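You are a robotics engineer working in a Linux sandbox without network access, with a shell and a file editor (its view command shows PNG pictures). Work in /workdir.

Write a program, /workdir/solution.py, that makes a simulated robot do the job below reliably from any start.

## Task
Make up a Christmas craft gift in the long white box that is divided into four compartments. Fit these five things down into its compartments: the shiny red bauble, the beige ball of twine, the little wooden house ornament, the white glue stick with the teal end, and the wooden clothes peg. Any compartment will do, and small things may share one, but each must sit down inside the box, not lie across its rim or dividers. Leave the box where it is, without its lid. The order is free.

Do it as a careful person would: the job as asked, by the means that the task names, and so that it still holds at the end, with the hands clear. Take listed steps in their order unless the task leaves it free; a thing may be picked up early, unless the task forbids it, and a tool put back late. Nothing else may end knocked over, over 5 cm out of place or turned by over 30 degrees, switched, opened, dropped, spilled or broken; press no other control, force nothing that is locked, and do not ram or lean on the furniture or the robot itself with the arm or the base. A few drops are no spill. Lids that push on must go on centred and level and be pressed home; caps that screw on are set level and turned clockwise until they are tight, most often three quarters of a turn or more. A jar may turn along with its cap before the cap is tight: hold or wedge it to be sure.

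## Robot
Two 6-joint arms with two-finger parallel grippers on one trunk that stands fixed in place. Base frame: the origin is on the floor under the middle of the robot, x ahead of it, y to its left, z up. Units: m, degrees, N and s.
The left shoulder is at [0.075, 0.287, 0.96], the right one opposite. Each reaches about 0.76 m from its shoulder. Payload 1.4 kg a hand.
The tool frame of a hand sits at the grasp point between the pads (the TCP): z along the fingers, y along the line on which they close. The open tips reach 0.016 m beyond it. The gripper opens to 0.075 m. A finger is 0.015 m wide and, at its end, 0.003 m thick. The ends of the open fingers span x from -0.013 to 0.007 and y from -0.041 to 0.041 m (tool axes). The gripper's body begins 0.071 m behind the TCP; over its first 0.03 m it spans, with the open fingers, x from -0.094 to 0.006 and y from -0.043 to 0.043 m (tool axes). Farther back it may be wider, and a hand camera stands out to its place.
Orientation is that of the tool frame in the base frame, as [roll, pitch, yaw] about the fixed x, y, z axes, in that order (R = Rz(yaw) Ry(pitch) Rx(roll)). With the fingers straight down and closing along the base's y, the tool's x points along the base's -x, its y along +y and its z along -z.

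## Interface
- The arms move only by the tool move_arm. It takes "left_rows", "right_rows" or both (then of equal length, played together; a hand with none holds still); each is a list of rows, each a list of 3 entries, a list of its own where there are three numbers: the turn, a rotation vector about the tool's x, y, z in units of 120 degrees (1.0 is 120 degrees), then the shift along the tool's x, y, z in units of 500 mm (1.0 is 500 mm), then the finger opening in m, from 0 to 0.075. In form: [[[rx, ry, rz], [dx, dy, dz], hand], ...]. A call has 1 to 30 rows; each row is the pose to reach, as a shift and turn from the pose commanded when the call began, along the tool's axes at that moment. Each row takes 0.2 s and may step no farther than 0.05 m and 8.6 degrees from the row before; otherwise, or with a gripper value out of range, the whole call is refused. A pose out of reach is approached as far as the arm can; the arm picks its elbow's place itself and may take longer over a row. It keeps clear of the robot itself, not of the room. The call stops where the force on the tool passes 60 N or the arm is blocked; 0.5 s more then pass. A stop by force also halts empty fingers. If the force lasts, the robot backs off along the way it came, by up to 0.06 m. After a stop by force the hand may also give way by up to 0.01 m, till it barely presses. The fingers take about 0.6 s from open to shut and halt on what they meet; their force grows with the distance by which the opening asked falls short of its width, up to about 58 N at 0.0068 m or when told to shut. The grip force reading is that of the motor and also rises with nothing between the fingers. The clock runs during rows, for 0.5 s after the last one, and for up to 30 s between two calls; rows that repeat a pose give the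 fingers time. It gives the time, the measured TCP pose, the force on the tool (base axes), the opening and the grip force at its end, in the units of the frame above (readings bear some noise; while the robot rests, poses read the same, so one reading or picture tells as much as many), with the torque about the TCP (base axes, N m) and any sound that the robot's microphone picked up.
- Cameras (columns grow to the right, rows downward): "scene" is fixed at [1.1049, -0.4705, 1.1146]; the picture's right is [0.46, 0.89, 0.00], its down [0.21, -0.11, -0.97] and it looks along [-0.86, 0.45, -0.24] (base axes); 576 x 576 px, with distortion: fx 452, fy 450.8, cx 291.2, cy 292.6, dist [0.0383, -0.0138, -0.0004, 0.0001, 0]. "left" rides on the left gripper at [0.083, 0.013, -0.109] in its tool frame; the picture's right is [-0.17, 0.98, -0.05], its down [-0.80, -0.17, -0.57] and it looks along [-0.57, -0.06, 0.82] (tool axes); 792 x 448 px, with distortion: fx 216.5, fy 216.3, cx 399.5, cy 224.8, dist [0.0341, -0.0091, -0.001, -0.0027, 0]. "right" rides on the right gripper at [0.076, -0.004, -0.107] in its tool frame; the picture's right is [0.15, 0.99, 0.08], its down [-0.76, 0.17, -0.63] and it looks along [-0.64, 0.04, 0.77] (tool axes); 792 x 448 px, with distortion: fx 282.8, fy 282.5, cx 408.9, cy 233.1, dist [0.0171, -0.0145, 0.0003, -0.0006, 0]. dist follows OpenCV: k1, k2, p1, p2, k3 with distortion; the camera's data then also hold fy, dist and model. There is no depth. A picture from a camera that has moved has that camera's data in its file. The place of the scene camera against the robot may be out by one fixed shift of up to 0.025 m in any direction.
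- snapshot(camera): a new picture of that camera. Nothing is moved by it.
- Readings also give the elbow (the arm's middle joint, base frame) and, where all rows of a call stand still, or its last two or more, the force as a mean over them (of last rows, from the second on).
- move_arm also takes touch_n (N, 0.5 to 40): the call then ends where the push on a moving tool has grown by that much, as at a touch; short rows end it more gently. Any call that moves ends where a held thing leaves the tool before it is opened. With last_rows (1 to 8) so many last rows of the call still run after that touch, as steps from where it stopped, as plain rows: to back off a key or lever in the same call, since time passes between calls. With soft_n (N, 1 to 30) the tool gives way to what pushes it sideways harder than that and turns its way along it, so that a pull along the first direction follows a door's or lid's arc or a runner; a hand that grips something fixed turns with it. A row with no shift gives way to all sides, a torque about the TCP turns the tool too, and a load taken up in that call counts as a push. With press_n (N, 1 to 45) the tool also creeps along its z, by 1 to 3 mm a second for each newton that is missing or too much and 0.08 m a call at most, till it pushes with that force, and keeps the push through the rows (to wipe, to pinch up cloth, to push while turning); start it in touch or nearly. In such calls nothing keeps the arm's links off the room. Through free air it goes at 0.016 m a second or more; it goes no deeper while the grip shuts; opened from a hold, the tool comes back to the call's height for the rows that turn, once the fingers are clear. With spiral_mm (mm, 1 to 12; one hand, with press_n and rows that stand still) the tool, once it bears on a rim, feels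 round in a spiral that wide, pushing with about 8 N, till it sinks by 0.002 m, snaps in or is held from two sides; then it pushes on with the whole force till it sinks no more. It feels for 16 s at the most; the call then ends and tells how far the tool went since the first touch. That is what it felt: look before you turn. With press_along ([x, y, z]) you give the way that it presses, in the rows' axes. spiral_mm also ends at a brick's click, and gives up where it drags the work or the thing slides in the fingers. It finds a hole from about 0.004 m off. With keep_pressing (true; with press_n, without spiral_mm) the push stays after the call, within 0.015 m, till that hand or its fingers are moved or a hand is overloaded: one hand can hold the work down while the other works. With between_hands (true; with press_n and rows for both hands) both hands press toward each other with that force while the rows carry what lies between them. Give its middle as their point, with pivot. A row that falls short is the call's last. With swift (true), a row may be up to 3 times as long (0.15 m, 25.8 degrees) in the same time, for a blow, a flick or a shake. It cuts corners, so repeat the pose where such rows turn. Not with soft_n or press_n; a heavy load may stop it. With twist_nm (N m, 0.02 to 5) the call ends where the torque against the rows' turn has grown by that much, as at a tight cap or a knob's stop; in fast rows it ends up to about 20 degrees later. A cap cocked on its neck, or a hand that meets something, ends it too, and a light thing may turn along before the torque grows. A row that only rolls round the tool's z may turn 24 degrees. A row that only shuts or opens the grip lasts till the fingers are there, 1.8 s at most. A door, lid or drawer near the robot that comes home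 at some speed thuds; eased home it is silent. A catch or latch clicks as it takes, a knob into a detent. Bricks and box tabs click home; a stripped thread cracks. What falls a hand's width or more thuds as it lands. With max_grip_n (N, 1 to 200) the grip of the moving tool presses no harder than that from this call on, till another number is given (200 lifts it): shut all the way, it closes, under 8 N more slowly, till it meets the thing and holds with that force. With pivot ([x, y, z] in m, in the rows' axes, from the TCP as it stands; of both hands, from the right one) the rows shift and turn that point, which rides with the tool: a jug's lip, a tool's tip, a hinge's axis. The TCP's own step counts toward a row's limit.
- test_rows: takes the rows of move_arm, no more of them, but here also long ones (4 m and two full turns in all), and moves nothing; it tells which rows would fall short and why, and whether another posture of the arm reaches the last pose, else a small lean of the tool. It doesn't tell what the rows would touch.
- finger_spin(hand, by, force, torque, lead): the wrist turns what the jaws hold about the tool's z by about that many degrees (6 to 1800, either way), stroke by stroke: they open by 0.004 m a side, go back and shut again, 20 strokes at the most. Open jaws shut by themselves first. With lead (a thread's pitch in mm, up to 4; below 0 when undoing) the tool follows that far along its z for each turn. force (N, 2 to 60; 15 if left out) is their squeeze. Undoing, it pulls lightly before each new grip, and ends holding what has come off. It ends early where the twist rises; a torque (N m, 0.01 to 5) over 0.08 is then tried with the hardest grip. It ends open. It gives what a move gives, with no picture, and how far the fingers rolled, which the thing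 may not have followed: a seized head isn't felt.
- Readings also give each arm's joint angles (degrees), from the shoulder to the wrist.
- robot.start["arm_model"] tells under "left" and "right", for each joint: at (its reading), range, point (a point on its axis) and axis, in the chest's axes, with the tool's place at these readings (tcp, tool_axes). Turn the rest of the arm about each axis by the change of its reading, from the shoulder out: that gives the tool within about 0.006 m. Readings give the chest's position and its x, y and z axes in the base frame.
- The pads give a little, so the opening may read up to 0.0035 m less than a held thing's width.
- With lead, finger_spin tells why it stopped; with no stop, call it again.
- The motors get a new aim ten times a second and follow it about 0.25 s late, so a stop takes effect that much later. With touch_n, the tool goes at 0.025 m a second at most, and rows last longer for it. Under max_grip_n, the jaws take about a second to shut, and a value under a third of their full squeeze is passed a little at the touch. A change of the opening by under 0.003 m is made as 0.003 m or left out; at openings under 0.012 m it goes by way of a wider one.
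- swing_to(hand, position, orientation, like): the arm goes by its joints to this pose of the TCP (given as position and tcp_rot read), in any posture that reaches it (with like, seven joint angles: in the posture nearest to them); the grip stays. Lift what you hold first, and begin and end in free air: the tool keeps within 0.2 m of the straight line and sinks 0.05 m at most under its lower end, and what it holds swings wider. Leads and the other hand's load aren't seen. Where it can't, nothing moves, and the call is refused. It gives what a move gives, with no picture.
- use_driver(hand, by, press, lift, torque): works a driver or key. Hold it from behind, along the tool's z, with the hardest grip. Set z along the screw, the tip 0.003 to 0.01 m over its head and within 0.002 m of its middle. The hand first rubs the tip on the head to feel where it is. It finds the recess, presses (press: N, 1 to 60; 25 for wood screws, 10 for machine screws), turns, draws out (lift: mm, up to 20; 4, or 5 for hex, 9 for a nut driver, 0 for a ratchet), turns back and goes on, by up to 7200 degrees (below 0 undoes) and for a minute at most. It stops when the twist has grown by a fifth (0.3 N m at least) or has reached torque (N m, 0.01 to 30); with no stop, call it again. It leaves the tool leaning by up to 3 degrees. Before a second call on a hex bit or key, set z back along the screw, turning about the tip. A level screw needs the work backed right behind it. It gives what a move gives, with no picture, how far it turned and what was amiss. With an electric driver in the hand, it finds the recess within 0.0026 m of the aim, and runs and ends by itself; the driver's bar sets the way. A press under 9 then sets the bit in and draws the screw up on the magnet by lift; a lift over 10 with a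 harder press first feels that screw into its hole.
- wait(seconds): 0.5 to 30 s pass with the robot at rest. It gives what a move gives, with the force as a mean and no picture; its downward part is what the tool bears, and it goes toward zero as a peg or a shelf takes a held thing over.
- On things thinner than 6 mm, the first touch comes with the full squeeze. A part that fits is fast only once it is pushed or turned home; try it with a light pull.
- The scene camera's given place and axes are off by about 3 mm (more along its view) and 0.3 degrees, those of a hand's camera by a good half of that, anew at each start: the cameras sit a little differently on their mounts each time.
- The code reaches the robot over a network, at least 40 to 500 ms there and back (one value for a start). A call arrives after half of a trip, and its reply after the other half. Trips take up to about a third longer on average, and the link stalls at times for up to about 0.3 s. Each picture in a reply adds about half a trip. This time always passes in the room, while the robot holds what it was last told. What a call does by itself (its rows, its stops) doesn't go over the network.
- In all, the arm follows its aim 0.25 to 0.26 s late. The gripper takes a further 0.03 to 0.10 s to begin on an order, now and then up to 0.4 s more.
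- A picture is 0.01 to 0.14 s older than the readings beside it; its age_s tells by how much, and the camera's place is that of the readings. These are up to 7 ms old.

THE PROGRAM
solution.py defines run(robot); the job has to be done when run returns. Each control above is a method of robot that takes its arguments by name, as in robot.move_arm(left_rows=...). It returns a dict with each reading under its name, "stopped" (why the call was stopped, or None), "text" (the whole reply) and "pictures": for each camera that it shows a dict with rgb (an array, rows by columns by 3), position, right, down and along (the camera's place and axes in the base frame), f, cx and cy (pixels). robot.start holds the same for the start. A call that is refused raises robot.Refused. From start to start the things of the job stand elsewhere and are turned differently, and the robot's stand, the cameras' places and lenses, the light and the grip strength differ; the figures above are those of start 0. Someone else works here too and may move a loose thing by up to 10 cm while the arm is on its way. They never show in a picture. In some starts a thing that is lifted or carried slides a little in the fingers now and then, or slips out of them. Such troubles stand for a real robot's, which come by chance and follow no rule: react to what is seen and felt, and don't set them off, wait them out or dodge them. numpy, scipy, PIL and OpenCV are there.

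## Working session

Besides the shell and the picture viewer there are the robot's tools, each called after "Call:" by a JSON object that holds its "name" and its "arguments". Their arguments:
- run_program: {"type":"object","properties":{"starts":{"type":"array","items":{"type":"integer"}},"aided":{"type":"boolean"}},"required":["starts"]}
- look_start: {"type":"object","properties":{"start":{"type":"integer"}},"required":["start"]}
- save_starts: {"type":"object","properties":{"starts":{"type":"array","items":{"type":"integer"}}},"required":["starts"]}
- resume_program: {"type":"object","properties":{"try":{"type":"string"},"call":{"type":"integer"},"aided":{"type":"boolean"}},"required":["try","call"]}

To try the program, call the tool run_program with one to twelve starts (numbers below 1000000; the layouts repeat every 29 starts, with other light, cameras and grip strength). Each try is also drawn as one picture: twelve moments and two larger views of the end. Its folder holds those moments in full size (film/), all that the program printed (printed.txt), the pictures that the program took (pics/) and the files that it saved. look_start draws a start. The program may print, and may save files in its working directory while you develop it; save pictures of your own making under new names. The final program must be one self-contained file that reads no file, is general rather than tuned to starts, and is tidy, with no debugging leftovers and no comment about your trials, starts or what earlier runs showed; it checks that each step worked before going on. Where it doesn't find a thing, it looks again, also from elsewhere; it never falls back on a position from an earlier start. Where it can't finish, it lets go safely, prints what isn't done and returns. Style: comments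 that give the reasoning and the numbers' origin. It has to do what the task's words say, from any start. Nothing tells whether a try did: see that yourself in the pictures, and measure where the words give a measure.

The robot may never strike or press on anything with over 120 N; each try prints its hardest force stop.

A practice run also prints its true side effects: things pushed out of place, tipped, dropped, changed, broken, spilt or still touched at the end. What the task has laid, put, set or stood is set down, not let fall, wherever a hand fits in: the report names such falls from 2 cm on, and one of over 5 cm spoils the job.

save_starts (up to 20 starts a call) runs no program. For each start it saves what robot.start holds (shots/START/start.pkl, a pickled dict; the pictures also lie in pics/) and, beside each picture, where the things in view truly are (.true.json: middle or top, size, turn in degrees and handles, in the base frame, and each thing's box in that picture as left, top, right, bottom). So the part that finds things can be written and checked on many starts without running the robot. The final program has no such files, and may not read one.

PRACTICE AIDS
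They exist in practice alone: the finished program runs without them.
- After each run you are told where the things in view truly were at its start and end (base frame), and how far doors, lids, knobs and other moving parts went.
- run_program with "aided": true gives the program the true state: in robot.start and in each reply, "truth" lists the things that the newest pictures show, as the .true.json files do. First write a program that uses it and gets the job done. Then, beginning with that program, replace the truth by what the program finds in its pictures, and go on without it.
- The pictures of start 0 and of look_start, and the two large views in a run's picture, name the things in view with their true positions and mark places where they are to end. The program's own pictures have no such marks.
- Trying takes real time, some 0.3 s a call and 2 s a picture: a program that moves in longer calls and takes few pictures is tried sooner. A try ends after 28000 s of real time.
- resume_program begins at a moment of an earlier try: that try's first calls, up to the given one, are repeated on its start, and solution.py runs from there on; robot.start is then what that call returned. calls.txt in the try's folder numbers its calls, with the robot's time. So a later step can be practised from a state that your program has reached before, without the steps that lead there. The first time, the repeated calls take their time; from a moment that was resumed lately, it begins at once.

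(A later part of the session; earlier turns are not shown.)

View /tmp/m.png

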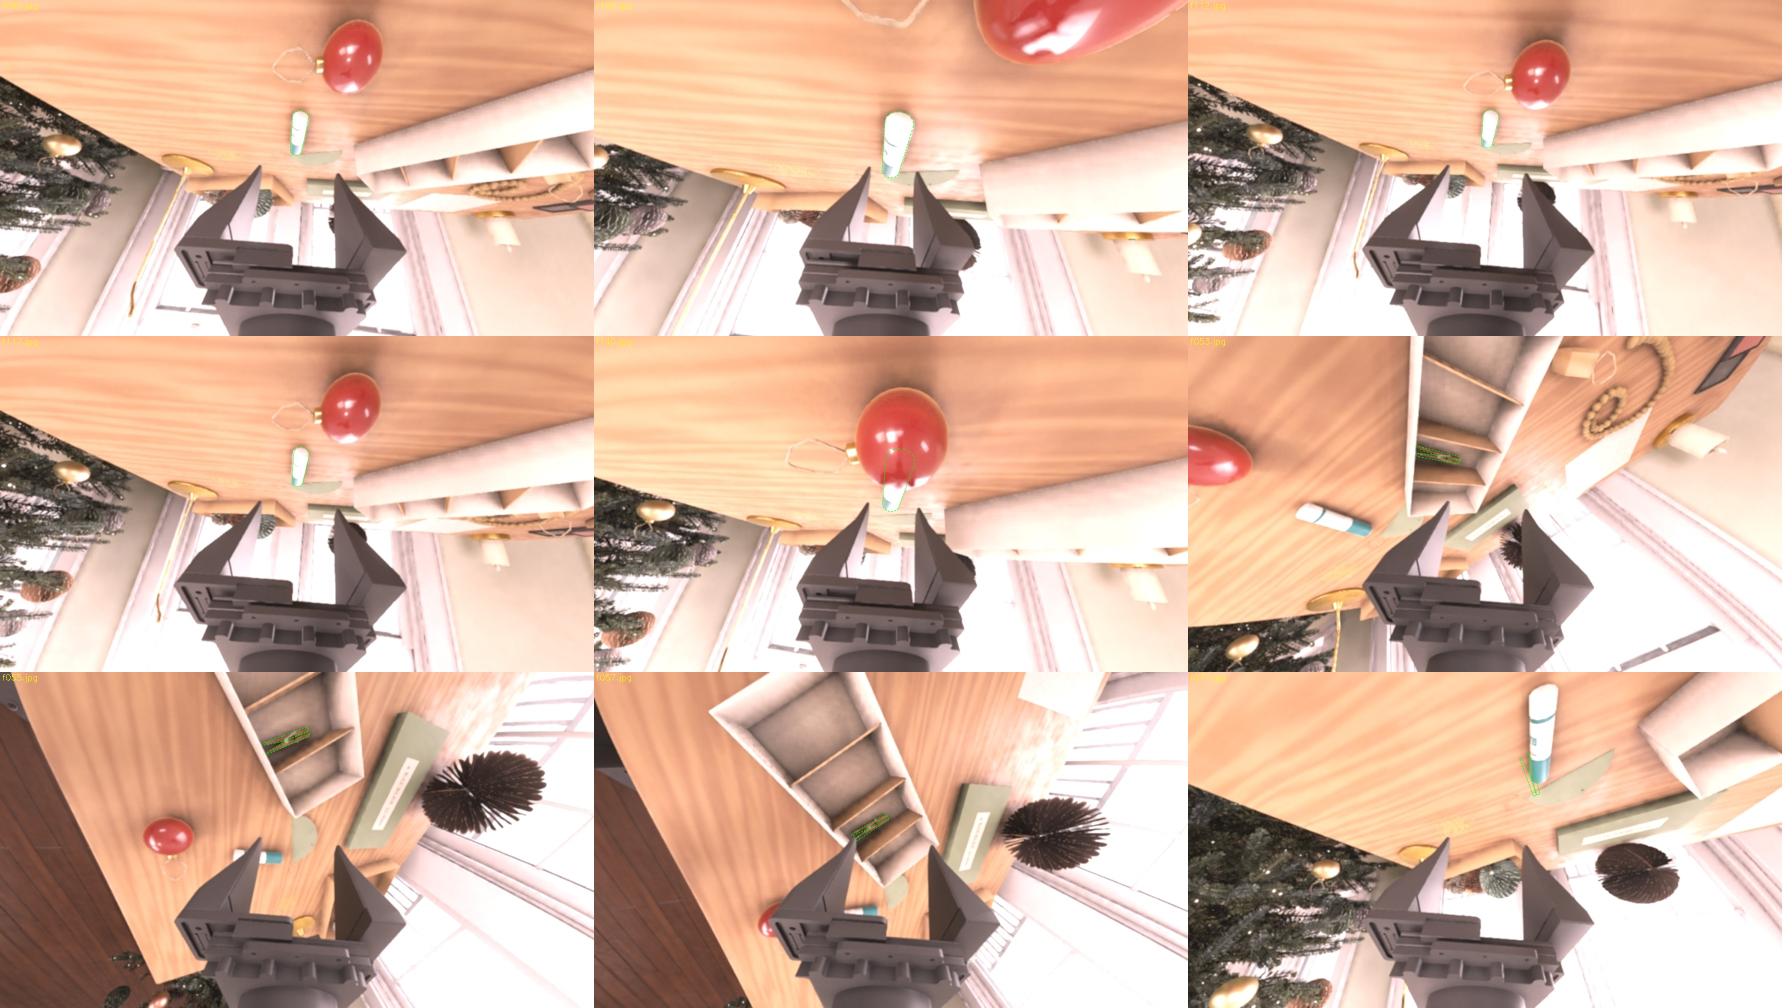

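```bash
cd /workdir && wc -l parts/*.py && cat parts/80_job.py
```

```text
  146 parts/10_kin.py
   80 parts/20_shape.py
  160 parts/25_things.py
  245 parts/30_view.py
  237 parts/40_find.py
  163 parts/50_calib.py
  189 parts/60_arm.py
  226 parts/70_plan.py
  375 parts/80_job.py
 1821 total


# --------------------------------------------------------------------- scene

TABLE = np.array([(0.25, -0.6), (0.8, 0.6)])  # the part of it that the arms can reach
# A thing seen from near by has a likeness of 0.75 to 1.6, a look-alike mostly under 0.55.
# Less will do to tell that it is still in its place, and a glimpse is worth a closer look.
SURE, LIKELY, STILL_THERE, FAINT = 0.75, 0.6, 0.45, 0.12


class Scene:
    """What the pictures have shown: each thing's pose, with the box's pose at that time."""

    def __init__(self, calibration):
        self.calibration, self.places = calibration, {}

    def note(self, thing, where):
        self.places[thing] = where, self.calibration.box()

    def where(self, thing):
        """What lies in the box has gone along with it. What lies on the table only follows
        the box's height, by which the table's is known."""
        (where, then), now = self.places[thing], self.calibration.box()
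        if slot_at((inverse(then) @ where)[:3, 3]) is None:
            return shifted(where, (now - then)[2, 3] * UP)
        return now @ inverse(then) @ where

    def in_box(self, thing):
        return inverse(self.calibration.box()) @ self.where(thing)

    def slot(self, thing):
        return slot_at(self.in_box(thing)[:3, 3]) if thing in self.places else None

    def bodies(self, but=None):
        return [(thing.body, self.where(thing)) for thing in self.places if thing is not but]

    def around(self, thing):
        return [balls_at(self.in_box(other), other.balls) for other in self.places
                if other is not thing]

    def seated(self, thing):
        """Whether a thing is down in a compartment: it reaches the lower half of it, and its
        body ends within 1 cm of the rim (the twine and the house are nearly as tall)."""
        if self.slot(thing) is None:
            return False
        heights = apply(self.in_box(thing), thing.body.corners)[:, 2] / MM
        return heights.min() < DIVIDER_TOP / 2 and heights.max() < BOX_TOP + 10

    def look(self, arm, fingers=False):
        """Take a picture and learn from it how the hand holds its load."""
        view = arm.look()
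        if fingers:
            self.calibration.sight_fingers(view)
        view.pose = self.calibration.eye(arm.hand)
        fingers = gripper_shape(view.gap), pose()
        if arm.load:
            if arm.load is not PEG:  # pegs differ too much in size to tell a slide by
                arm.grasp = in_hand(view, arm.load, arm.grasp, [fingers])
            view.blank(arm.load.body, arm.grasp)
        view.blank(*fingers)
        return view

    def watch(self, arm):
        """A picture, and whether it shows the box where it should be (None: it cannot tell)."""
        view = self.look(arm)
        return view, self.calibration.sight_box(view, self.bodies(arm.load))

    def candidates(self, thing, views, reach, others):
        """Batches of rough poses with their odds. The usual come first: where it was, and
        the usual way up on the table or the box's floor. A thing that has fallen may also
        lie on another face, or across the dividers or the rim."""
        box = self.calibration.box()
        corners = TABLE if reach is None else self.where(thing)[:2, 3] + [[-reach], [reach]]
        middles = cells(*corners)
        beside = (abs(apply(inverse(box), middles)[:, :2]) - (BOX_X * MM, BOX_Y * MM)).max(1)
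        for level in FLOOR, DIVIDER_TOP, BOX_TOP:
            for k, rests in enumerate(thing.rests):
                poses = search(views, thing, middles[(beside < CELL / 2) | (level == FLOOR)],
                               rests, box, level, others)
                if thing in self.places:
                    last = self.where(thing)
                    rest = rests[np.einsum("nij,ij->n", rests[:, :3, :3], last[:3, :3]).argmax()]
                    poses.append(resting(rest, last[:3, 3], box, level))
                yield (0.85 if k or level != FLOOR else 1), poses

    def find(self, thing, views, reach=None, least=LIKELY, enough=SURE):
        """Search views for a thing, within `reach` of its last place or on the whole table,
        till a likeness is enough. Returns the best one, and notes its place if over `least`."""
        for view in views:
            view.pose = self.calibration.camera(view)
        others = [(BOX, self.calibration.box())] + self.bodies(thing)
        best, found = 0, None
        for odds, poses in self.candidates(thing, views, reach, others):
            for where in poses:
                where = refined(views, thing, where, others)
                score = odds * likeness(views, thing, where, others)
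                if score > best:
                    best, found = score, where
            if best > enough:
                break
        if best > least:
            before = self.where(thing) if thing in self.places else None
            self.note(thing, with_loop(views, found, others, before) if thing is BAUBLE else found)
        return best


# ----------------------------------------------------------------------- job

# For the left hand (the right one mirrors them): x, y, z, tilt, heading. From 22 cm over
# the table the four lookouts show most of this arm's half of it twice or more.
PARKED = 0.25, 0.48, 1.02, 0, 0
LOOKOUTS = [(0.34, 0.31, 0.99, 0, 0), (0.48, 0.32, 0.98, 10, 40),
            (0.52, 0.28, 0.98, 18, -5), (0.39, 0.07, 1.0, 0, 0)]
# For what they miss: lookouts farther out, and then nearer in and from the side.
ELSEWHERE = [
    [(0.42, 0.42, 1.0, 10, 10), (0.55, 0.17, 0.98, 22, 10), (0.46, 0.03, 0.98, 15, -40)],
    [(0.28, 0.42, 0.98, 0, 30), (0.3, 0.12, 0.98, 0, -60), (0.44, 0.16, 0.98, 5, -70)]]
FREE_AIR = (0.28, -0.48, 0), (0.6, 0.48, 2)  # between the trunk and the table's decorations
TRIES = 6  # for each thing
AWKWARD, HOPELESS = 10, 60  # risks that stand for an overlap of about 5 and 17 mm


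def station(arm, x, y, z, tilt, heading):
    side = SIDE[arm.hand]
    return pointing(arm.hand, np.array([x, side * y, z]), tilt, side * heading)


class Job:
    def __init__(self, robot):
        self.calibration = Calibration(robot.start)
        self.scene = Scene(self.calibration)
        self.arms = {side: Arm(robot, hand, self.calibration) for hand, side in SIDE.items()}
        self.seeds, self.tries = {}, Counter()

    def park(self, but=None):
        for arm in self.arms.values():
            if arm is not but and norm(arm.miss(station(arm, *PARKED))[0]) > 0.04:
                arm.travel(station(arm, *PARKED))

    def overlook(self, arm, lookouts):
        """Pictures from one arm's lookouts, and whether the box was found in them."""
        self.park(but=arm)
        views = []
        for lookout in lookouts:
            arm.travel(station(arm, *lookout))
            views.insert(0, self.scene.look(arm, fingers=not arm.load))
        return views, self.calibration.locate_box(views, self.scene.bodies(arm.load))

    def vantage(self, arm, thing, views):
        """The tool pose from which the camera sees most of a thing, and not as in `views`."""
        where, box = self.scene.where(thing), self.calibration.box()
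        *offsets, tilt, heading = RANDOM.uniform(
            (-0.15, -0.15, 0.14, -15, -90), (0.15, 0.15, 0.22, 35, 90), (1500, 5)).T
        places = np.clip(np.transpose(offsets) + (*where[:2, 3], box[2, 3]), *FREE_AIR)
        tools = pointing(arm.hand, places, tilt, heading)
        joints = self.calibration.joints(arm.hand, tools)
        cameras = tools @ self.calibration.eye(arm.hand)
        eyes, points = cameras[:, None, :3, 3], apply(where, RANDOM.choice(thing.body.corners, 12))
        hidden = np.any([shape.hides(apply(inverse(at), points), apply(inverse(at), eyes))
                         for shape, at in [(BOX, box)] + self.scene.bodies(thing)], 0)
        framed = arm.view.shows(arm.view.pixels(apply(inverse(cameras), where[:3, 3] + 0.05 * CORE)))
        faults = (hidden.mean(1) + 2 * (~framed).mean(1) + 2 * norm(eyes[:, 0] - where[:3, 3])
                  + sum(ramp(norm(eyes[:, 0] - view.pose[:3, 3]), 0.08, 0) for view in views)
                  + 0.1 * norm(joints - arm.joints) + 5 * (within_reach(joints) < 2 * DEG))
        return tools[faults.argmin()]

    def look_for(self, arm, thing):
        """Find a thing at or near its last place, looking from up to three sides."""
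        self.park(but=arm)
        arm.opening, views = WIDEST, []
        for _ in range(3):
            arm.travel(self.vantage(arm, thing, views))
            views.append(self.scene.watch(arm)[0])
            # Someone may have moved it by 10 cm, or it has rolled.
            if any(self.scene.find(thing, views[-1:], reach, SURE) > SURE
                   for reach in (CELL, 3 * CELL)):
                return True
        return self.scene.find(thing, views, 4 * CELL) > LIKELY

    def recheck(self, arm, things):
        """See whether things in the box have been pushed aside; a hidden one keeps its place."""
        for thing in things:
            if self.scene.find(thing, [arm.view], CELL / 2, SURE) <= SURE:
                arm.travel(self.vantage(arm, thing, [arm.view]))
                self.scene.find(thing, [self.scene.watch(arm)[0]], 3 * CELL, SURE)

    def make_out(self, thing, views, enough):
        """Find a thing in views of the whole table; a doubtful find gets a closer look."""
        known = dict(self.scene.places)
        score = self.scene.find(thing, views, least=FAINT, enough=enough)
        if FAINT < score <= SURE:
            nearer = self.arms[1 if self.scene.where(thing)[1, 3] > 0 else -1]
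            if not self.look_for(nearer, thing):
                self.scene.places = known
                return False
        return score > FAINT

    def survey(self, things):
        """Search the whole table for the box and these things, if need be from elsewhere."""
        # The plainest come first: once known, they cannot be taken for the others.
        things = [thing for thing in (BAUBLE, GLUE, TWINE, HOUSE, PEG) if thing in things]
        box_seen = False
        for lookouts in LOOKOUTS, *ELSEWHERE:
            views, found = zip(*[self.overlook(arm, lookouts) for arm in self.arms.values()])
            if any(found):
                box_seen = True
                # At first, only the usual way up is worth the time.
                enough = FAINT if lookouts is LOOKOUTS else LIKELY
                things = [thing for thing in things
                          if not self.make_out(thing, sum(views, []), enough)]
                if not things:
                    return
        if not box_seen:
            raise Setback("the box is not to be seen")

    def plan(self, things):
        """The planner and way for the next of the things, leaving room for the others."""
        choices = []
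        for thing in things:
            planner = Planner(self.calibration, thing, self.scene.where(thing),
                              self.scene.around(thing))
            ways = []
            for hand in SIDE:
                ways.append(planner.search(hand, self.seeds.get((thing, hand), np.zeros((0, 16)))))
                self.seeds[thing, hand] = ways[-1].genes
            choices.append((planner, Way(*map(np.concatenate, zip(*ways)))))
        # What is awkward to get at waits till its neighbours are out of the way.
        choices.sort(key=lambda choice: max(choice[1].risk.min(), AWKWARD))
        planners, options = zip(*choices)
        first, *later = arrange(options)[1]
        planners[0].reserved = [way.coming for way in later]
        return planners[0], first

    def take(self, arm, planner, way):
        """Close in on a thing, looking at each stage, and grip it."""
        thing, views = planner.thing, []
        arm.opening = WIDEST
        arm.travel(way.pick @ pose(place=(0, 0, -0.14)))
        for _ in range(5):
            views.append(self.scene.watch(arm)[0])
            # The newest picture has to show it by itself; all of them together place it best.
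            if any(self.scene.find(thing, some, 20 * MM, STILL_THERE) <= STILL_THERE
                   for some in (views[-1:], views)):
                raise Setback("it is not where it was")
            planner.where = self.scene.where(thing)
            way = planner.revise(arm.hand, way)
            arm.opening = way.opening
            top = apply(planner.where, thing.shape.corners)[:, 2].max()
            if arm.reach(drawn_back(way.pick, top + 30 * MM - way.pick[2, 3])) and len(views) > 1:
                break
        arm.lower(way.pick)
        short = arm.miss(way.pick)[0]
        if norm(short) > 5 * MM:
            raise Setback("the fingers did not get down beside it")
        arm.grip(0, max_grip_n=thing.force)
        width = np.ptp(apply(way.grasp, thing.body.corners)[:, 1])
        if not -8 * MM < arm.gap - width < 5 * MM:  # the pads give by up to 3.5 mm
            arm.grip(way.opening)
            raise Setback("the fingers did not shut on it as they should")
        arm.load, arm.grasp = thing, shifted(way.grasp, short @ way.pick[:3, :3] * (1, 0, 1))
        return way

    def line_up(self, arm, planner, way, aside):
        """Hold the load just over its compartment, and correct by what the camera shows of
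        both till nothing is left to correct. Returns the way and the pose to let go at."""
        limit = way.risk + AWKWARD
        for looks in range(6):
            place = self.calibration.box() @ shifted(way.spot, (aside, 0, 0)) @ inverse(arm.grasp)
            if arm.reach(arm.above(place, (BOX_TOP + 16) * MM)) and looks:
                return way, place
            lost = self.scene.watch(arm)[1] is False
            if lost and not self.overlook(arm, LOOKOUTS)[1]:
                raise Setback("the box is not where it was")
            planner.held, planner.around = (arm.grasp, arm.gap), self.scene.around(arm.load)
            way = planner.revise(arm.hand, way)
            if way.risk > limit:
                raise Setback("it does not fit in as it is held")
        raise Setback("it could not be lined up with its compartment")

    def set_down(self, arm, planner, way):
        """Lower the load into its compartment, and let go only once it is down. If it
        catches on an edge, the next tries aim a little to either side."""
        for aside in 0, 0, -4 * MM, 4 * MM:
            way, place = self.line_up(arm, planner, way, aside)
            arm.lower(place)
            where = arm.tool() @ arm.grasp
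            lowest = apply(inverse(self.calibration.box()) @ where, arm.load.body.corners)[:, 2].min()
            self.calibration.loosen_box(3, 1)  # a graze on the way down shifts the light box
            if lowest < FLOOR * MM + GENTLE_FALL or norm(arm.miss(place)[0]) < 4 * MM:
                self.scene.note(arm.load, where)
                self.let_go(arm)
                return
            arm.rise()
        raise Setback("it did not go down into its compartment")

    def let_go(self, arm):
        """Open just enough to be free of the load, and draw the fingers out."""
        if arm.load:
            arm.load, held = None, arm.gap
            for _ in range(4):
                arm.release(held + RELEASE_PLAY)
                # Fingers that have opened against two walls would lift the box with them,
                # so they shut again by the least step that the gripper makes.
                arm.release(arm.gap - 3.3 * MM)
                if arm.gap > held + 3 * MM:  # the pads spring back by 2 mm
                    break
                arm.lift(drawn_back(arm.tool(), 6 * MM))
        arm.lift(drawn_back(arm.tool(), 45 * MM))
        arm.rise()

    def come_clear(self, arm):
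        """After a setback: put what is still held back where it came from, and rise."""
        if arm.load and arm.gap > EMPTY_GAP:
            with suppress(Setback):
                back = self.scene.where(arm.load) @ inverse(arm.grasp)
                arm.reach(arm.above(back, 30 * MM))
                arm.lower(back)
        if arm.load:
            self.scene.note(arm.load, arm.tool() @ arm.grasp)
        self.let_go(arm)

    def attempt(self, things):
        """Try to put the next of the things in, and see where it is afterwards."""
        planner, way = self.plan(things)
        thing, arm = planner.thing, self.arms[way.side]
        self.tries[thing] += 1
        self.park(but=arm)
        try:
            if way.risk > HOPELESS:
                raise Setback("there is no safe way to take it and put it in")
            self.set_down(arm, planner, self.take(arm, planner, way))
        except Setback as setback:
            print(f"The {thing.name}: {setback}.")
            self.come_clear(arm)
        if not self.look_for(arm, thing):
            # What was let go at a compartment's floor may just be hidden by its walls.
            if not self.scene.seated(thing):
                del self.scene.places[thing]
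            self.survey([thing])
        elif self.scene.seated(thing):
            # It may have shifted its neighbours; after the last thing, all get a look.
            others = [other for other in THINGS if other is not thing and self.scene.seated(other)]
            near = [other for other in others if self.scene.slot(other) == self.scene.slot(thing)]
            self.recheck(arm, near if self.undone() else others)

    def undone(self):
        return [thing for thing in THINGS if not self.scene.seated(thing)]

    def do(self):
        wanted = self.undone()
        for _ in range(2):  # what was not found may show once the others are out of the way
            if wanted:
                self.survey(wanted)
            while things := [thing for thing in self.undone()
                             if thing in self.scene.places and self.tries[thing] < TRIES]:
                self.attempt(things)
            wanted = [thing for thing in THINGS if thing not in self.scene.places]
        self.park()


def run(robot):
    job = Job(robot)
    for _ in range(3):
        try:
            for arm in job.arms.values():
                if arm.load:
                    job.come_clear(arm)
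            job.do()
            break
        except Setback as setback:
            print(f"Starting afresh: {setback}.")
    for thing in job.undone():
        print(f"Not done: the {thing.name} is not in the box.")
    if not job.undone():
        print("All five things sit in the box's compartments.")
```

```bash
cd /workdir && cat parts/30_view.py parts/40_find.py
```

```text
# ------------------------------------------------------------------ pictures

FAINT_EDGE = 1.5  # Lab units a pixel; the wood's grain stays mostly under this


def ramp(value, zero, one):
    return np.clip((value - zero) / (one - zero), 0, 1)


def sample(image, pixels):
    """Bilinear values of an image at pixels (n, m, 2)."""
    return cv2.remap(image, pixels.astype(np.float32), None, cv2.INTER_LINEAR)


def dots(image):
    """By how much each pixel tops a whole ring round it; edges and lines do not."""
    away = np.hypot(*np.mgrid[-8:9, -8:9]).round()
    return image - np.min([cv2.dilate(image, np.uint8(away == radius)) for radius in (4, 8)], 0)


class View:
    """A picture from a hand, with its lens, its camera's pose and what it shows of edges."""

    def __init__(self, picture, hand=None, gap=None):
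        self.hand, self.gap, self.joints = hand, gap, None
        self.rgb = np.ascontiguousarray(picture["rgb"], np.uint8)
        self.size = np.array(self.rgb.shape[1::-1])
        self.focal = np.array([picture["f"], picture.get("fy", picture["f"])])
        self.centre = np.array([picture["cx"], picture["cy"]])
        self.lens = np.asarray(picture.get("dist", np.zeros(5)))
        axes = np.array([picture["right"], picture["down"], picture["along"]]).T
        self.pose = pose(turn(turn_vector(axes)), picture["position"])
        self.usable = np.zeros(self.rgb.shape[:2], np.uint8)
        self.usable[3:-3, 3:-3] = 1
        lab = cv2.cvtColor(self.rgb.astype(np.float32) / 255, cv2.COLOR_RGB2Lab)
        # Shadows and wood grain mostly change lightness, so hue counts for more.
        self.lab = cv2.GaussianBlur(lab, (0, 0), 0.7) * np.float32([1, 1.5, 1.5])
        self.fields, self.colours = {}, {}

    def pixels(self, points):
        """Pixels of points in the camera's own frame."""
        depth = np.maximum(points[..., 2], 5 * MM)
        x, y = points[..., 0] / depth, points[..., 1] / depth
        k1, k2, p1, p2, k3 = self.lens
        # The lens polynomial only holds out to the picture's corners.
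        r2 = np.minimum(x * x + y * y, norm(0.55 * self.size / self.focal) ** 2)
        inside = r2 / (x * x + y * y + 1e-12)
        gain = 1 + r2 * (k1 + r2 * (k2 + r2 * k3)) + 2 * inside * (p1 * y + p2 * x)
        return np.stack([x * gain + p2 * r2, y * gain + p1 * r2], -1) * self.focal + self.centre

    def project(self, points):
        return self.pixels(apply(inverse(self.pose), points))

    def index(self, pixels):
        """Flat index of the nearest pixel; what lies outside lands on the border."""
        column = np.clip(pixels[..., 0] + 0.5, 0, self.size[0] - 1).astype(np.int32)
        row = np.clip(pixels[..., 1] + 0.5, 0, self.size[1] - 1).astype(np.int32)
        return row * np.int32(self.size[0]) + column

    def shows(self, pixels):
        return self.usable.ravel()[self.index(pixels)] > 0

    def unhidden(self, points, others):
        """Which points (camera's frame) lie behind none of the (shape, pose) pairs."""
        shown = points[:, 2] > 20 * MM
        for shape, where in others:
            local = inverse(where) @ self.pose
            shown[shown] = ~shape.hides(apply(local, points[shown]), local[:3, 3])
        return shown

    def has_in_sight(self, points, others=()):
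        return self.shows(self.pixels(points)) & self.unhidden(points, others)

    def blank(self, shape, where, border=4):
        """Leave out the pixels that a shape covers."""
        for part in shape.parts:
            corners = self.project(apply(where, part.corners)).round().astype(np.int32)
            hull = cv2.convexHull(corners)
            cv2.fillConvexPoly(self.usable, hull, 0)
            cv2.polylines(self.usable, [hull], True, 0, 2 * border)
        self.fields = {}

    def edges(self):
        """Edge directions as complex numbers of twice their angle, at most 1 long."""
        squares = ((cv2.Scharr(self.lab, -1, 1, 0) + 1j * cv2.Scharr(self.lab, -1, 0, 1)) / 32) ** 2
        return squares.sum(-1) / (abs(squares).sum(-1) + FAINT_EDGE ** 2)

    def threads(self):
        """The same for thin lines: they differ in like manner from both their sides."""
        pixels, field = np.indices(self.size).T, 0
        for x, y in ring(1, 1, 16)[:8]:
            one, other = (sample(self.lab, pixels + (away * x, away * y)) - self.lab
                          for away in (-3.5, 3.5))
            power = np.maximum((one * other - (one - other) ** 2 / 4).sum(-1), 0)
            field = field + (x + 1j * y) ** 2 * power / 4
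        return field / (abs(field) + FAINT_EDGE ** 2)

    def field(self, kind, blur):
        """Edges or threads, blurred. Clutter of all directions then averages to nothing,
        and taking off the wide mean cancels the wood's grain."""
        if (kind, blur) not in self.fields:
            field = np.complex64(kind(self) * self.usable)[..., None].view(np.float32)
            near, wide = (cv2.GaussianBlur(field, (0, 0), width) for width in (blur, 6 + blur))
            self.fields = dict(list(self.fields.items())[-1:])  # they are large: keep two
            self.fields[kind, blur] = ((near - wide) * self.usable[..., None]).view(np.complex64)
        return self.fields[kind, blur].ravel()

    def colour(self, name):
        """How much each pixel looks like a colour or texture (0 to 1). Hues are taken
        against the table's, the commonest warm one, which undoes the camera's cast."""
        if not self.colours:
            logs = np.log(cv2.GaussianBlur(self.rgb.astype(np.float32), (0, 0), 0.8) + 4)
            red, blue = logs[..., 0] - logs[..., 1], logs[..., 2] - logs[..., 1]
            light = logs.mean(-1)
            table = self.usable > 0
            table &= light > np.percentile(light[table], 25)
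            table &= red - blue > np.median((red - blue)[table])
            red, blue = red - np.median(red[table]), blue - np.median(blue[table])
            detail = cv2.GaussianBlur(np.abs(light - cv2.GaussianBlur(light, (0, 0), 2)), (0, 0), 2)
            spot = cv2.getStructuringElement(cv2.MORPH_ELLIPSE, (19, 19))
            self.colours = {
                "warmth": self.rgb @ np.float32([1, 0, -0.5]),
                "red": ramp(red, 0.15, 0.32) * ramp(blue, -0.08, 0.05),
                "teal": ramp(-red, 0.3, 0.47) * ramp(blue, 0.06, 0.18),
                "white": ramp(blue - red, 0.15, 0.35) * ramp(-red, 0.55, 0.4),
                "wood": ramp(np.abs(red), 0.3, 0.18) * ramp(np.abs(blue), 0.36, 0.22),
                "wound": ramp(np.abs(red + 0.05), 0.35, 0.25) * ramp(detail, 0.002, 0.008),
                "spring": ramp(dots(blue - red + 0.3 * light), 0.03, 0.15),
                "slit": ramp(cv2.morphologyEx(light, cv2.MORPH_BLACKHAT, spot), 0.04, 0.2)}
        return self.colours[name].ravel()

    def outline(self, shape, poses):
        """A shape's visible edge points at each pose: the pose's index, the point in
        the camera's frame, its pixel, and its piece of edge in pixels."""
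        local = inverse(self.pose) @ poses
        which, edge = shape.outline(inverse(local)[:, :3, 3])
        rotation = local[which, :3, :3]
        points = np.einsum("nij,nj->ni", rotation, shape.edges[edge, :3]) + local[which, :3, 3]
        steps = np.einsum("nij,nj->ni", rotation, shape.edges[edge, 3:6])
        pixels = self.pixels(points)
        return which, points, pixels, (self.pixels(points + 0.1 * steps) - pixels) * 10

    def slid(self, points, shifts):
        """Pixel index of points (camera's frame) under each small shift (outer frame)."""
        pixels = self.pixels(points)
        rates = np.stack([self.pixels(points + MM * axis) - pixels
                          for axis in self.pose[:3, :3]], 1).astype(np.float32)
        moved = (shifts / MM).astype(np.float32) @ rates
        return self.index(moved + pixels[:, None].astype(np.float32))

    def tint(self, colour, inside, poses, shifts, others=()):
        """How many of a thing's points have this colour, and how many are in sight
        (as poses x shifts)."""
        points = apply(inverse(self.pose) @ poses, inside).reshape(-1, 3)
        index = self.slid(points, shifts)
        shown = self.usable.ravel()[index] * self.unhidden(points, others)[:, None]
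        size = len(poses), len(inside), len(shifts)
        return np.array([(self.colour(colour)[index] * shown).reshape(size).sum(1),
                         shown.reshape(size).sum(1)])

    def match(self, shape, poses, shifts=np.zeros((1, 3)), blur=0.6, others=(), kind=edges):
        """How well the outline lies on edges for each pose and small shift, and how
        much of it is in sight (both 0 to 1, as poses x shifts)."""
        which, points, pixels, steps = self.outline(shape, poses)
        length = np.minimum(norm(steps), 15)  # beside the camera, pieces grow without bound
        weight = length / np.bincount(which, length, len(poses))[which]
        weight *= self.unhidden(points, others)
        wanted = (unit(steps) @ [-1j, -1]) ** 2 * weight
        index = self.slid(points, shifts)
        first = np.searchsorted(which, np.arange(len(poses)))
        scores = (self.field(kind, blur)[index] * wanted.astype(np.complex64)[:, None]).real
        seen = self.usable.ravel()[index] * weight.astype(np.float32)[:, None]
        return np.add.reduceat(scores, first), np.add.reduceat(seen, first)

    def edge_offsets(self, pixels, steps, width):
        """How far across each piece of outline the picture's edge lies, looking about
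        `width` pixels to either side: normals, offsets and their trust (0 to 1)."""
        along = unit(steps)
        across = along[:, ::-1] * [1, -1]
        offsets = np.arange(-np.ceil(3 * width + 2), np.ceil(3 * width + 2) + 0.1, 0.5)
        line = pixels[:, None] + offsets[:, None] * across[:, None]
        shades = sum(sample(self.lab, line + slide * along[:, None]) for slide in range(-2, 3)) / 5
        slope = norm(shades[:, 4:] - shades[:, :-4]) / 2
        before, here, after = slope[:, :-2], slope[:, 1:-1], slope[:, 2:]
        peak = (here > before) & (here >= after) & self.shows(line[:, 3:-3])
        place = offsets[3:-3] + peak * 0.25 * (after - before) / (2 * here - before - after + 1e-9)
        # Strong edges outvote faint ones, near ones far ones.
        strength = here ** 2 / (here ** 2 + (2 * FAINT_EDGE) ** 2)
        votes = peak * strength * np.exp(-0.5 * (place / width) ** 2)
        best = votes.argmax(1)[:, None]
        vote = np.take_along_axis(votes, best, 1)[:, 0]
        return across, np.take_along_axis(place, best, 1)[:, 0], vote / (votes.sum(1) + 0.15)

    def pull(self, shape, where, width, others=()):
        """Normal equations for the twist (in the thing's frame) that lays its outline
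        on the picture's edges."""
        _, points, pixels, steps = self.outline(shape, where[None])
        keep = self.has_in_sight(points, others)
        if not keep.any():
            return np.zeros((6, 6)), np.zeros(6)
        points, pixels, steps = points[keep], pixels[keep], steps[keep]
        across, offset, trust = self.edge_offsets(pixels, steps, width)
        local = inverse(self.pose) @ where
        rate = np.stack([((self.pixels(points + 0.1 * MM * axis) - pixels) * across).sum(-1)
                         for axis in local[:3, :3].T], -1) / (0.1 * MM)
        rate = np.hstack([rate, np.cross(apply(inverse(local), points), rate)])
        # Neighbouring points err together: count 15 px of edge as one measurement.
        weight = trust * norm(steps) / 15 / (0.5 * width) ** 2
        return rate.T @ (rate * weight[:, None]), rate.T @ (offset * weight)


def fit(views, shape, where, spread, widths=(3, 2, 1.5, 1, 1, 1), expected=None, others=()):
    """Refine a shape's pose on the edges of some views.

    `spread` is the covariance of its twist from `expected`, in its own frame.
    Returns the pose and the information matrix that the pictures gave.
    """
    expected = where if expected is None else expected
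    firmness = np.linalg.inv(spread)
    for width in widths:
        pulls = [view.pull(shape, where, width, others) for view in views]
        known, push = sum(p[0] for p in pulls), sum(p[1] for p in pulls)
        home = untwist(inverse(where) @ expected)
        where = where @ twist(np.linalg.solve(known + firmness, push + firmness @ home))
    return where, known


def carried(matrix):
    """The 6 x 6 matrix that takes a twist in a pose's own frame to the outer frame."""
    rotation, place = matrix[:3, :3], matrix[:3, 3]
    return np.block([[rotation, np.cross(place, rotation.T).T], [np.zeros((3, 3)), rotation]])


def covariance(shift, angle, frame=np.eye(4)):
    """Covariance of a twist with these spreads (mm, degrees) along a frame's axes."""
    root = carried(frame) * np.r_[np.ones(3) * shift * MM, np.ones(3) * angle * DEG]
    return root @ root.T


def grid(*axes):
    return np.stack(np.meshgrid(*axes, indexing="ij"), -1).reshape(-1, len(axes))




# ------------------------------------------------------------ finding things

EYESHOT = 0.62  # farther off, a thing is a smudge
CELL = 42 * MM  # a square this small looks the same all over; it is searched in 3 mm steps


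def resting_spread(where, height=0.3, lean=0.1):
    """Covariance for a thing that may slide and turn on a level top."""
    return covariance(np.array([6, 6, height]), np.array([lean, lean, 8]),
                      pose(where[:3, :3].T))


def facing(view, poses):
    """Poses of the peg, whose two faces are alike, rolled so that +z is toward the camera."""
    behind = (inverse(poses) @ view.pose)[:, 2, 3] < 0
    return poses @ pose(about(0, np.pi * behind))


def peg_face():
    """Points on the peg's face, in rows across it, and their pattern: two light legs on a
    duller ground, with the dark slit, notch and spring and the shaded fork between them."""
    x, y, z = grid(np.arange(-31, 32, 2), np.arange(-6, 7) * 1.4, [4]).T
    half = np.interp(x, [-36, -6, -2, 2, 7, 11, 15], [5.2, 1, 2.5, 0.7, 0.7, 2.5, 0.7])
    slit = ramp(half - y, -1.2, 1.2) - ramp(-half - y, -1.2, 1.2)
    wood = ramp(np.interp(x, [-36, 36], [6.6, 5.5]) - abs(y), -1.2, 1.2)
    pattern = wood - slit * np.interp(x, [-36, -10], [1.3, 2])
    return np.c_[x, y, z] * MM, np.float32(pattern).reshape(-1, 13, 1)


def match_peg(view, poses, shifts, others):
    """Like View.match, but by the face's pattern: wood on wood has too faint an outline."""
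    points, pattern = peg_face()
    poses = facing(view, poses)
    points = apply(inverse(view.pose) @ poses, points).reshape(-1, 3)
    index = view.slid(points, shifts).reshape(len(poses), *pattern.shape[:2], -1)
    shown = view.usable.ravel()[index] * view.unhidden(points, others).reshape(-1, *pattern.shape)
    # Each row is taken against its own mean, so that a shadow may fall across the peg.
    count = np.float32(shown.sum(2, keepdims=True) + 1e-3)
    a, b = (shown * (values - (values * shown).sum(2, keepdims=True) / count)
            for values in (view.colour("warmth")[index], pattern))
    correlation = (a * b).sum((1, 2)) / np.sqrt((a * a).sum((1, 2)) * (b * b).sum((1, 2)) + 1)
    # Less than half of the face, or a face seen edge on, tells nothing.
    square = unit((inverse(poses) @ view.pose)[:, :3, 3])[:, 2:]
    seen = ramp(shown.mean((1, 2)), 0.4, 0.8) * ramp(square, 0.15, 0.5)
    return np.maximum(correlation - 0.25, 0) / 0.5 * seen, seen  # grain gives 0.25, a peg 0.75


def colour_agreement(views, thing, poses, shifts, others=()):
    """0 to 1, by that colour of the thing which the views bear out least."""
    shares = []
    for colour, inside in thing.colours.items():
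        right, shown = sum(view.tint(colour, inside, facing(view, poses) if thing is PEG else poses,
                                     shifts, others) for view in views)
        shares.append((right + 0.1) / (shown + 0.2))
    return ramp(np.min(shares, 0), 0.05, 0.7)


# A wooden colour and an outline also turn up in clutter. What tells these two things is a
# small mark, the twine's dark core and the house's loop: its kind of line, blur and usual score.
MARKS = {TWINE: (View.edges, 0.8, 0.55), HOUSE: (View.threads, 1.5, 0.18)}


def mark_agreement(view, thing, where, shifts, others):
    """1 if the thing's mark shows, 0.3 if it ought to and does not, about 0.7 if it is hidden."""
    kind, blur, usual = MARKS[thing]
    score, seen = view.match(Shape(thing.shape.parts[-1]), where[None], shifts, blur,
                             [*others, (thing.body, where)], kind)
    return np.interp((score.max() / usual + 0.1) / (seen.mean() + 0.15), (0.1, 1), (0.3, 1))


def likeness(views, thing, where, others=()):
    """How well the views bear out a thing at a pose (about 1 for a good sight). Both
    form and colours have to agree. Each view may be out by 2 mm, which is how well
    the cameras' places are known."""
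    shifts = grid(*[np.arange(-2, 3) * MM] * 2, [0])
    total = seen = 0.0
    for view in views:
        colours = colour_agreement([view], thing, where[None], shifts, others)
        if thing is PEG:
            form, share = match_peg(view, where[None], shifts, others)
            colours = (1 + colours) / 2  # its pattern tells more than its tiny spring does
        else:
            form, share = view.match(thing.body, where[None], shifts, 0.8, others)
            form /= thing.outline
        if thing in MARKS:
            form *= mark_agreement(view, thing, where, shifts, others)
        near = ramp(norm((where - view.pose)[:3, 3]), EYESHOT, 0.7 * EYESHOT)
        total += near * (form * colours).max()
        seen += near * share.mean()
    # A mere glimpse must not count for as much as a full sight.
    count = min(len(views), 5)
    return total / (max(seen, 0.3 * count, 0.5) + 0.1 * count)


def refined(views, thing, where, others):
    """The pose, near a rough one, at which a resting thing fits the views best."""
    if thing is not PEG:
        return fit(views, thing.body, where, resting_spread(where, 1.5), (2, 1.5, 1, 1),
                   others=others)[0]
    for step in 1.5, 0.5:
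        poses = pose(about(2, np.arange(-3, 4) * 2 * step * DEG) @ where[:3, :3], where[:3, 3])
        shifts = grid(*[np.arange(-3, 4) * step * MM] * 2, [0])
        score = sum(match_peg(view, poses, shifts, others)[0]
                    / norm((where - view.pose)[:3, 3]) ** 2 for view in views)
        k, j = np.unravel_index(score.argmax(), score.shape)
        where = shifted(poses[k], shifts[j])
    return where


def cells(low, high):
    """The middles of the squares that cover the room between two corners on the table."""
    count = np.ceil((high - low) / CELL)
    return grid(*[(a + b) / 2 + (np.arange(n) - (n - 1) / 2) * CELL
                  for a, b, n in zip(low, high, count)], [0])


def resting(rest, place, box, level):
    """A way of lying, moved to a place: on the table, or `level` mm high within the box."""
    inside = slot_at(apply(inverse(box), place[None])[0]) is not None
    return shifted(rest, (*place[:2], box[2, 3] + inside * level * MM))


def possible(thing, where, box):
    """Nothing lies in a wall of the box, though its straight edges fit many an outline."""
    spot = inverse(box) @ where
    return box_room(balls_at(spot, thing.bulk), slot_at(spot[:3, 3])) > -7 * MM


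def search(views, thing, middles, rests, box, level, others):
    """Rough poses at which a thing may lie in some cells, best first."""
    offsets = (np.arange(14) - 6.5) * CELL / 14
    shifts = grid(offsets, offsets, [0])
    peaks = []
    for middle in middles:
        poses = resting(rests, middle, box, level)
        spots = poses[0, :3, 3] + shifts[::13]
        near = [view for view in views if norm(spots - view.pose[:3, 3]).max() < EYESHOT
                and view.has_in_sight(apply(inverse(view.pose), spots), others).any()]
        agreement = colour_agreement(near, thing, poses, shifts) if near else np.zeros(1)
        if agreement.max() < 0.3:
            continue
        edges, seen = np.sum([view.match(thing.body, poses, shifts, 1.3) for view in near], 0)
        score = agreement * edges / (seen + 0.25 * min(len(views), 5))
        for _ in range(2):
            k, j = np.unravel_index(score.argmax(), score.shape)
            peaks.append((score[k, j], resting(rests[k], middle + shifts[j], box, level)))
            # The runner-up has to differ: an outline may fit both ways round.
            alike = np.einsum("nij,ij->n", poses[:, :3, :3], poses[k, :3, :3]) > 2
            score[np.ix_(alike, norm(shifts - shifts[j]) < 15 * MM)] = -1
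    peaks.sort(key=lambda peak: -peak[0])
    peaks = [where for _, where in peaks if possible(thing, where, box)][:40]
    return sorted(peaks, key=lambda where: -likeness(views, thing, where, others))[:8]


def loop_match(view, poses, blur, others=()):
    """How well the bauble's cap and its loop of thread show, for poses round one middle.
    What is hidden counts for nothing, what ought to show and does not against."""
    shifts = np.vstack([np.zeros(3), 1.5 * MM * CORE])
    others = [*others, (BAUBLE.body, poses[0])]
    cap, loop = map(Shape, BAUBLE.shape.parts[1:])
    thread, thread_seen = view.match(loop, poses, shifts, blur, others, View.threads)
    edges, cap_seen = view.match(cap, poses, shifts, blur / 2, others)
    brass, shown = view.tint("wood", (3 * CORE + (30, 0, 0)) * MM, poses, shifts, others)
    # Edge on, both sides of the loop would score on one and the same line.
    square = ramp(abs(unit((inverse(poses) @ view.pose)[:, :3, 3])[:, 2:]), -0.25, 0.35)
    return (blur * (thread * square + 0.35 * edges * brass / (shown + 0.1))
            - 0.1 * thread_seen - 0.05 * cap_seen).max(1)


def with_loop(views, where, others, before):
    """The bauble's pose, turned so that its loop lies where the views show it. In doubt
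    it still points the way it did before. At a dip of 22 degrees it is on the ground."""
    heading, dip, roll = DEG * grid(np.arange(0, 360, 8), np.arange(-82, 23, 8), (0, 45, 90, 135)).T
    turns = about(2, heading) @ about(1, dip) @ about(0, roll)
    for blur in 4, 3, 2, 1.5, 1.5:
        poses = pose(turns, where[:3, 3])
        score = np.concatenate([sum(loop_match(view, some, blur, others) for view in views)
                                for some in np.split(poses, len(poses) // 60)])
        if before is not None and norm((before - where)[:3, 3]) < 20 * MM:
            score += 0.1 * ramp(turns[:, :, 0] @ before[:3, 0], 0.8, 1)
        best = turns[np.argsort(-score)[:24]]
        tries = np.linspace(0, 2 * blur * DEG, 480)[:, None] * RANDOM.normal(0, (3, 1, 1), (480, 3))
        turns = np.tile(best, (20, 1, 1)) @ turn(tries)
    return pose(best[0], where[:3, 3])


def in_hand(view, thing, grasp, fingers):
    """A held thing's pose in the tool's frame, in which the view has to be given. Between
    the pads it can slide, and turn about y. Its depth shows only by its size, and not as
    well as it is known from the pick."""
    ray = unit((grasp - view.pose)[:3, 3] * (1, 0, 1))
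    axes = np.array([np.cross((0, 1, 0), ray), (0, 1, 0), ray])
    angles = np.arange(-30, 31, 5) * DEG
    shifts = grid(np.arange(-15, 16, 1.5), (-1.5, 0, 1.5), [0]) @ axes * MM
    poses = pose(about(1, angles) @ grasp[:3, :3], grasp[:3, 3])
    edges, seen = view.match(thing.body, poses, shifts, 1.5, fingers)
    # Of equal fits, the one nearest to the last known grasp counts.
    score = edges / (seen + 0.1) * (1 - 0.3 * abs(angles)[:, None] - 10 * norm(shifts))
    k, j = np.unravel_index(score.argmax(), score.shape)
    spread = covariance((4, 1, 1), (2, 6, 2), pose((axes @ grasp[:3, :3]).T))
    fits = [fit([view], thing.body, start, spread, expected=grasp, others=fingers)[0]
            for start in (grasp, shifted(poses[k], shifts[j]))]
    edges, seen = view.match(thing.body, np.array(fits), blur=0.8, others=fingers)
    score = np.ravel(edges / (seen + 0.1)) / thing.outline
    found = fits[score.argmax()] if score.max() > 0.4 else grasp
    if thing is BAUBLE:  # only its loop shows how it is turned
        angles = np.arange(-90, 91, 2) * DEG
        poses = pose(about(1, angles) @ grasp[:3, :3], found[:3, 3])
        score = loop_match(view, poses, 3, fingers) - 0.1 * ramp(abs(angles), 0, 15 * DEG)
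        return poses[score.argmax()]
    return found


# The outline of the true box scores 0.45 to 0.6 of what is in sight, false ones under 0.35.
BOX_CLEAR, BOX_FAINT = 0.45, 0.36
BoxFit = namedtuple("BoxFit", "score clarity seen known")


def likeliest(view, poses, shifts, count):
    """Those few of the poses, each at its best shift, at which the box fits roughly."""
    scores = np.vstack([view.match(BOX, poses[k:k + 50], shifts, 3)[0]
                        for k in range(0, len(poses), 50)])
    best = np.argsort(-scores.max(1))[:count]
    return shifted(poses[best], shifts[scores[best].argmax(1)])


def fit_box(view, starts, spread, expected, others):
    """The best fit of the box from some starting poses; `seen` is in the camera's frame."""
    fits = []
    for start in starts:
        where, known = fit([view], BOX, start, spread, (6, 4, 4, 3, 3, 2, 2, 1.5, 1, 1, 1),
                           expected, others)
        score, share = np.ravel(view.match(BOX, where[None], others=others))
        fits.append(BoxFit(score, score / (share + 0.01), inverse(view.pose) @ where, known))
    return max(fits, key=lambda found: found.score)
```

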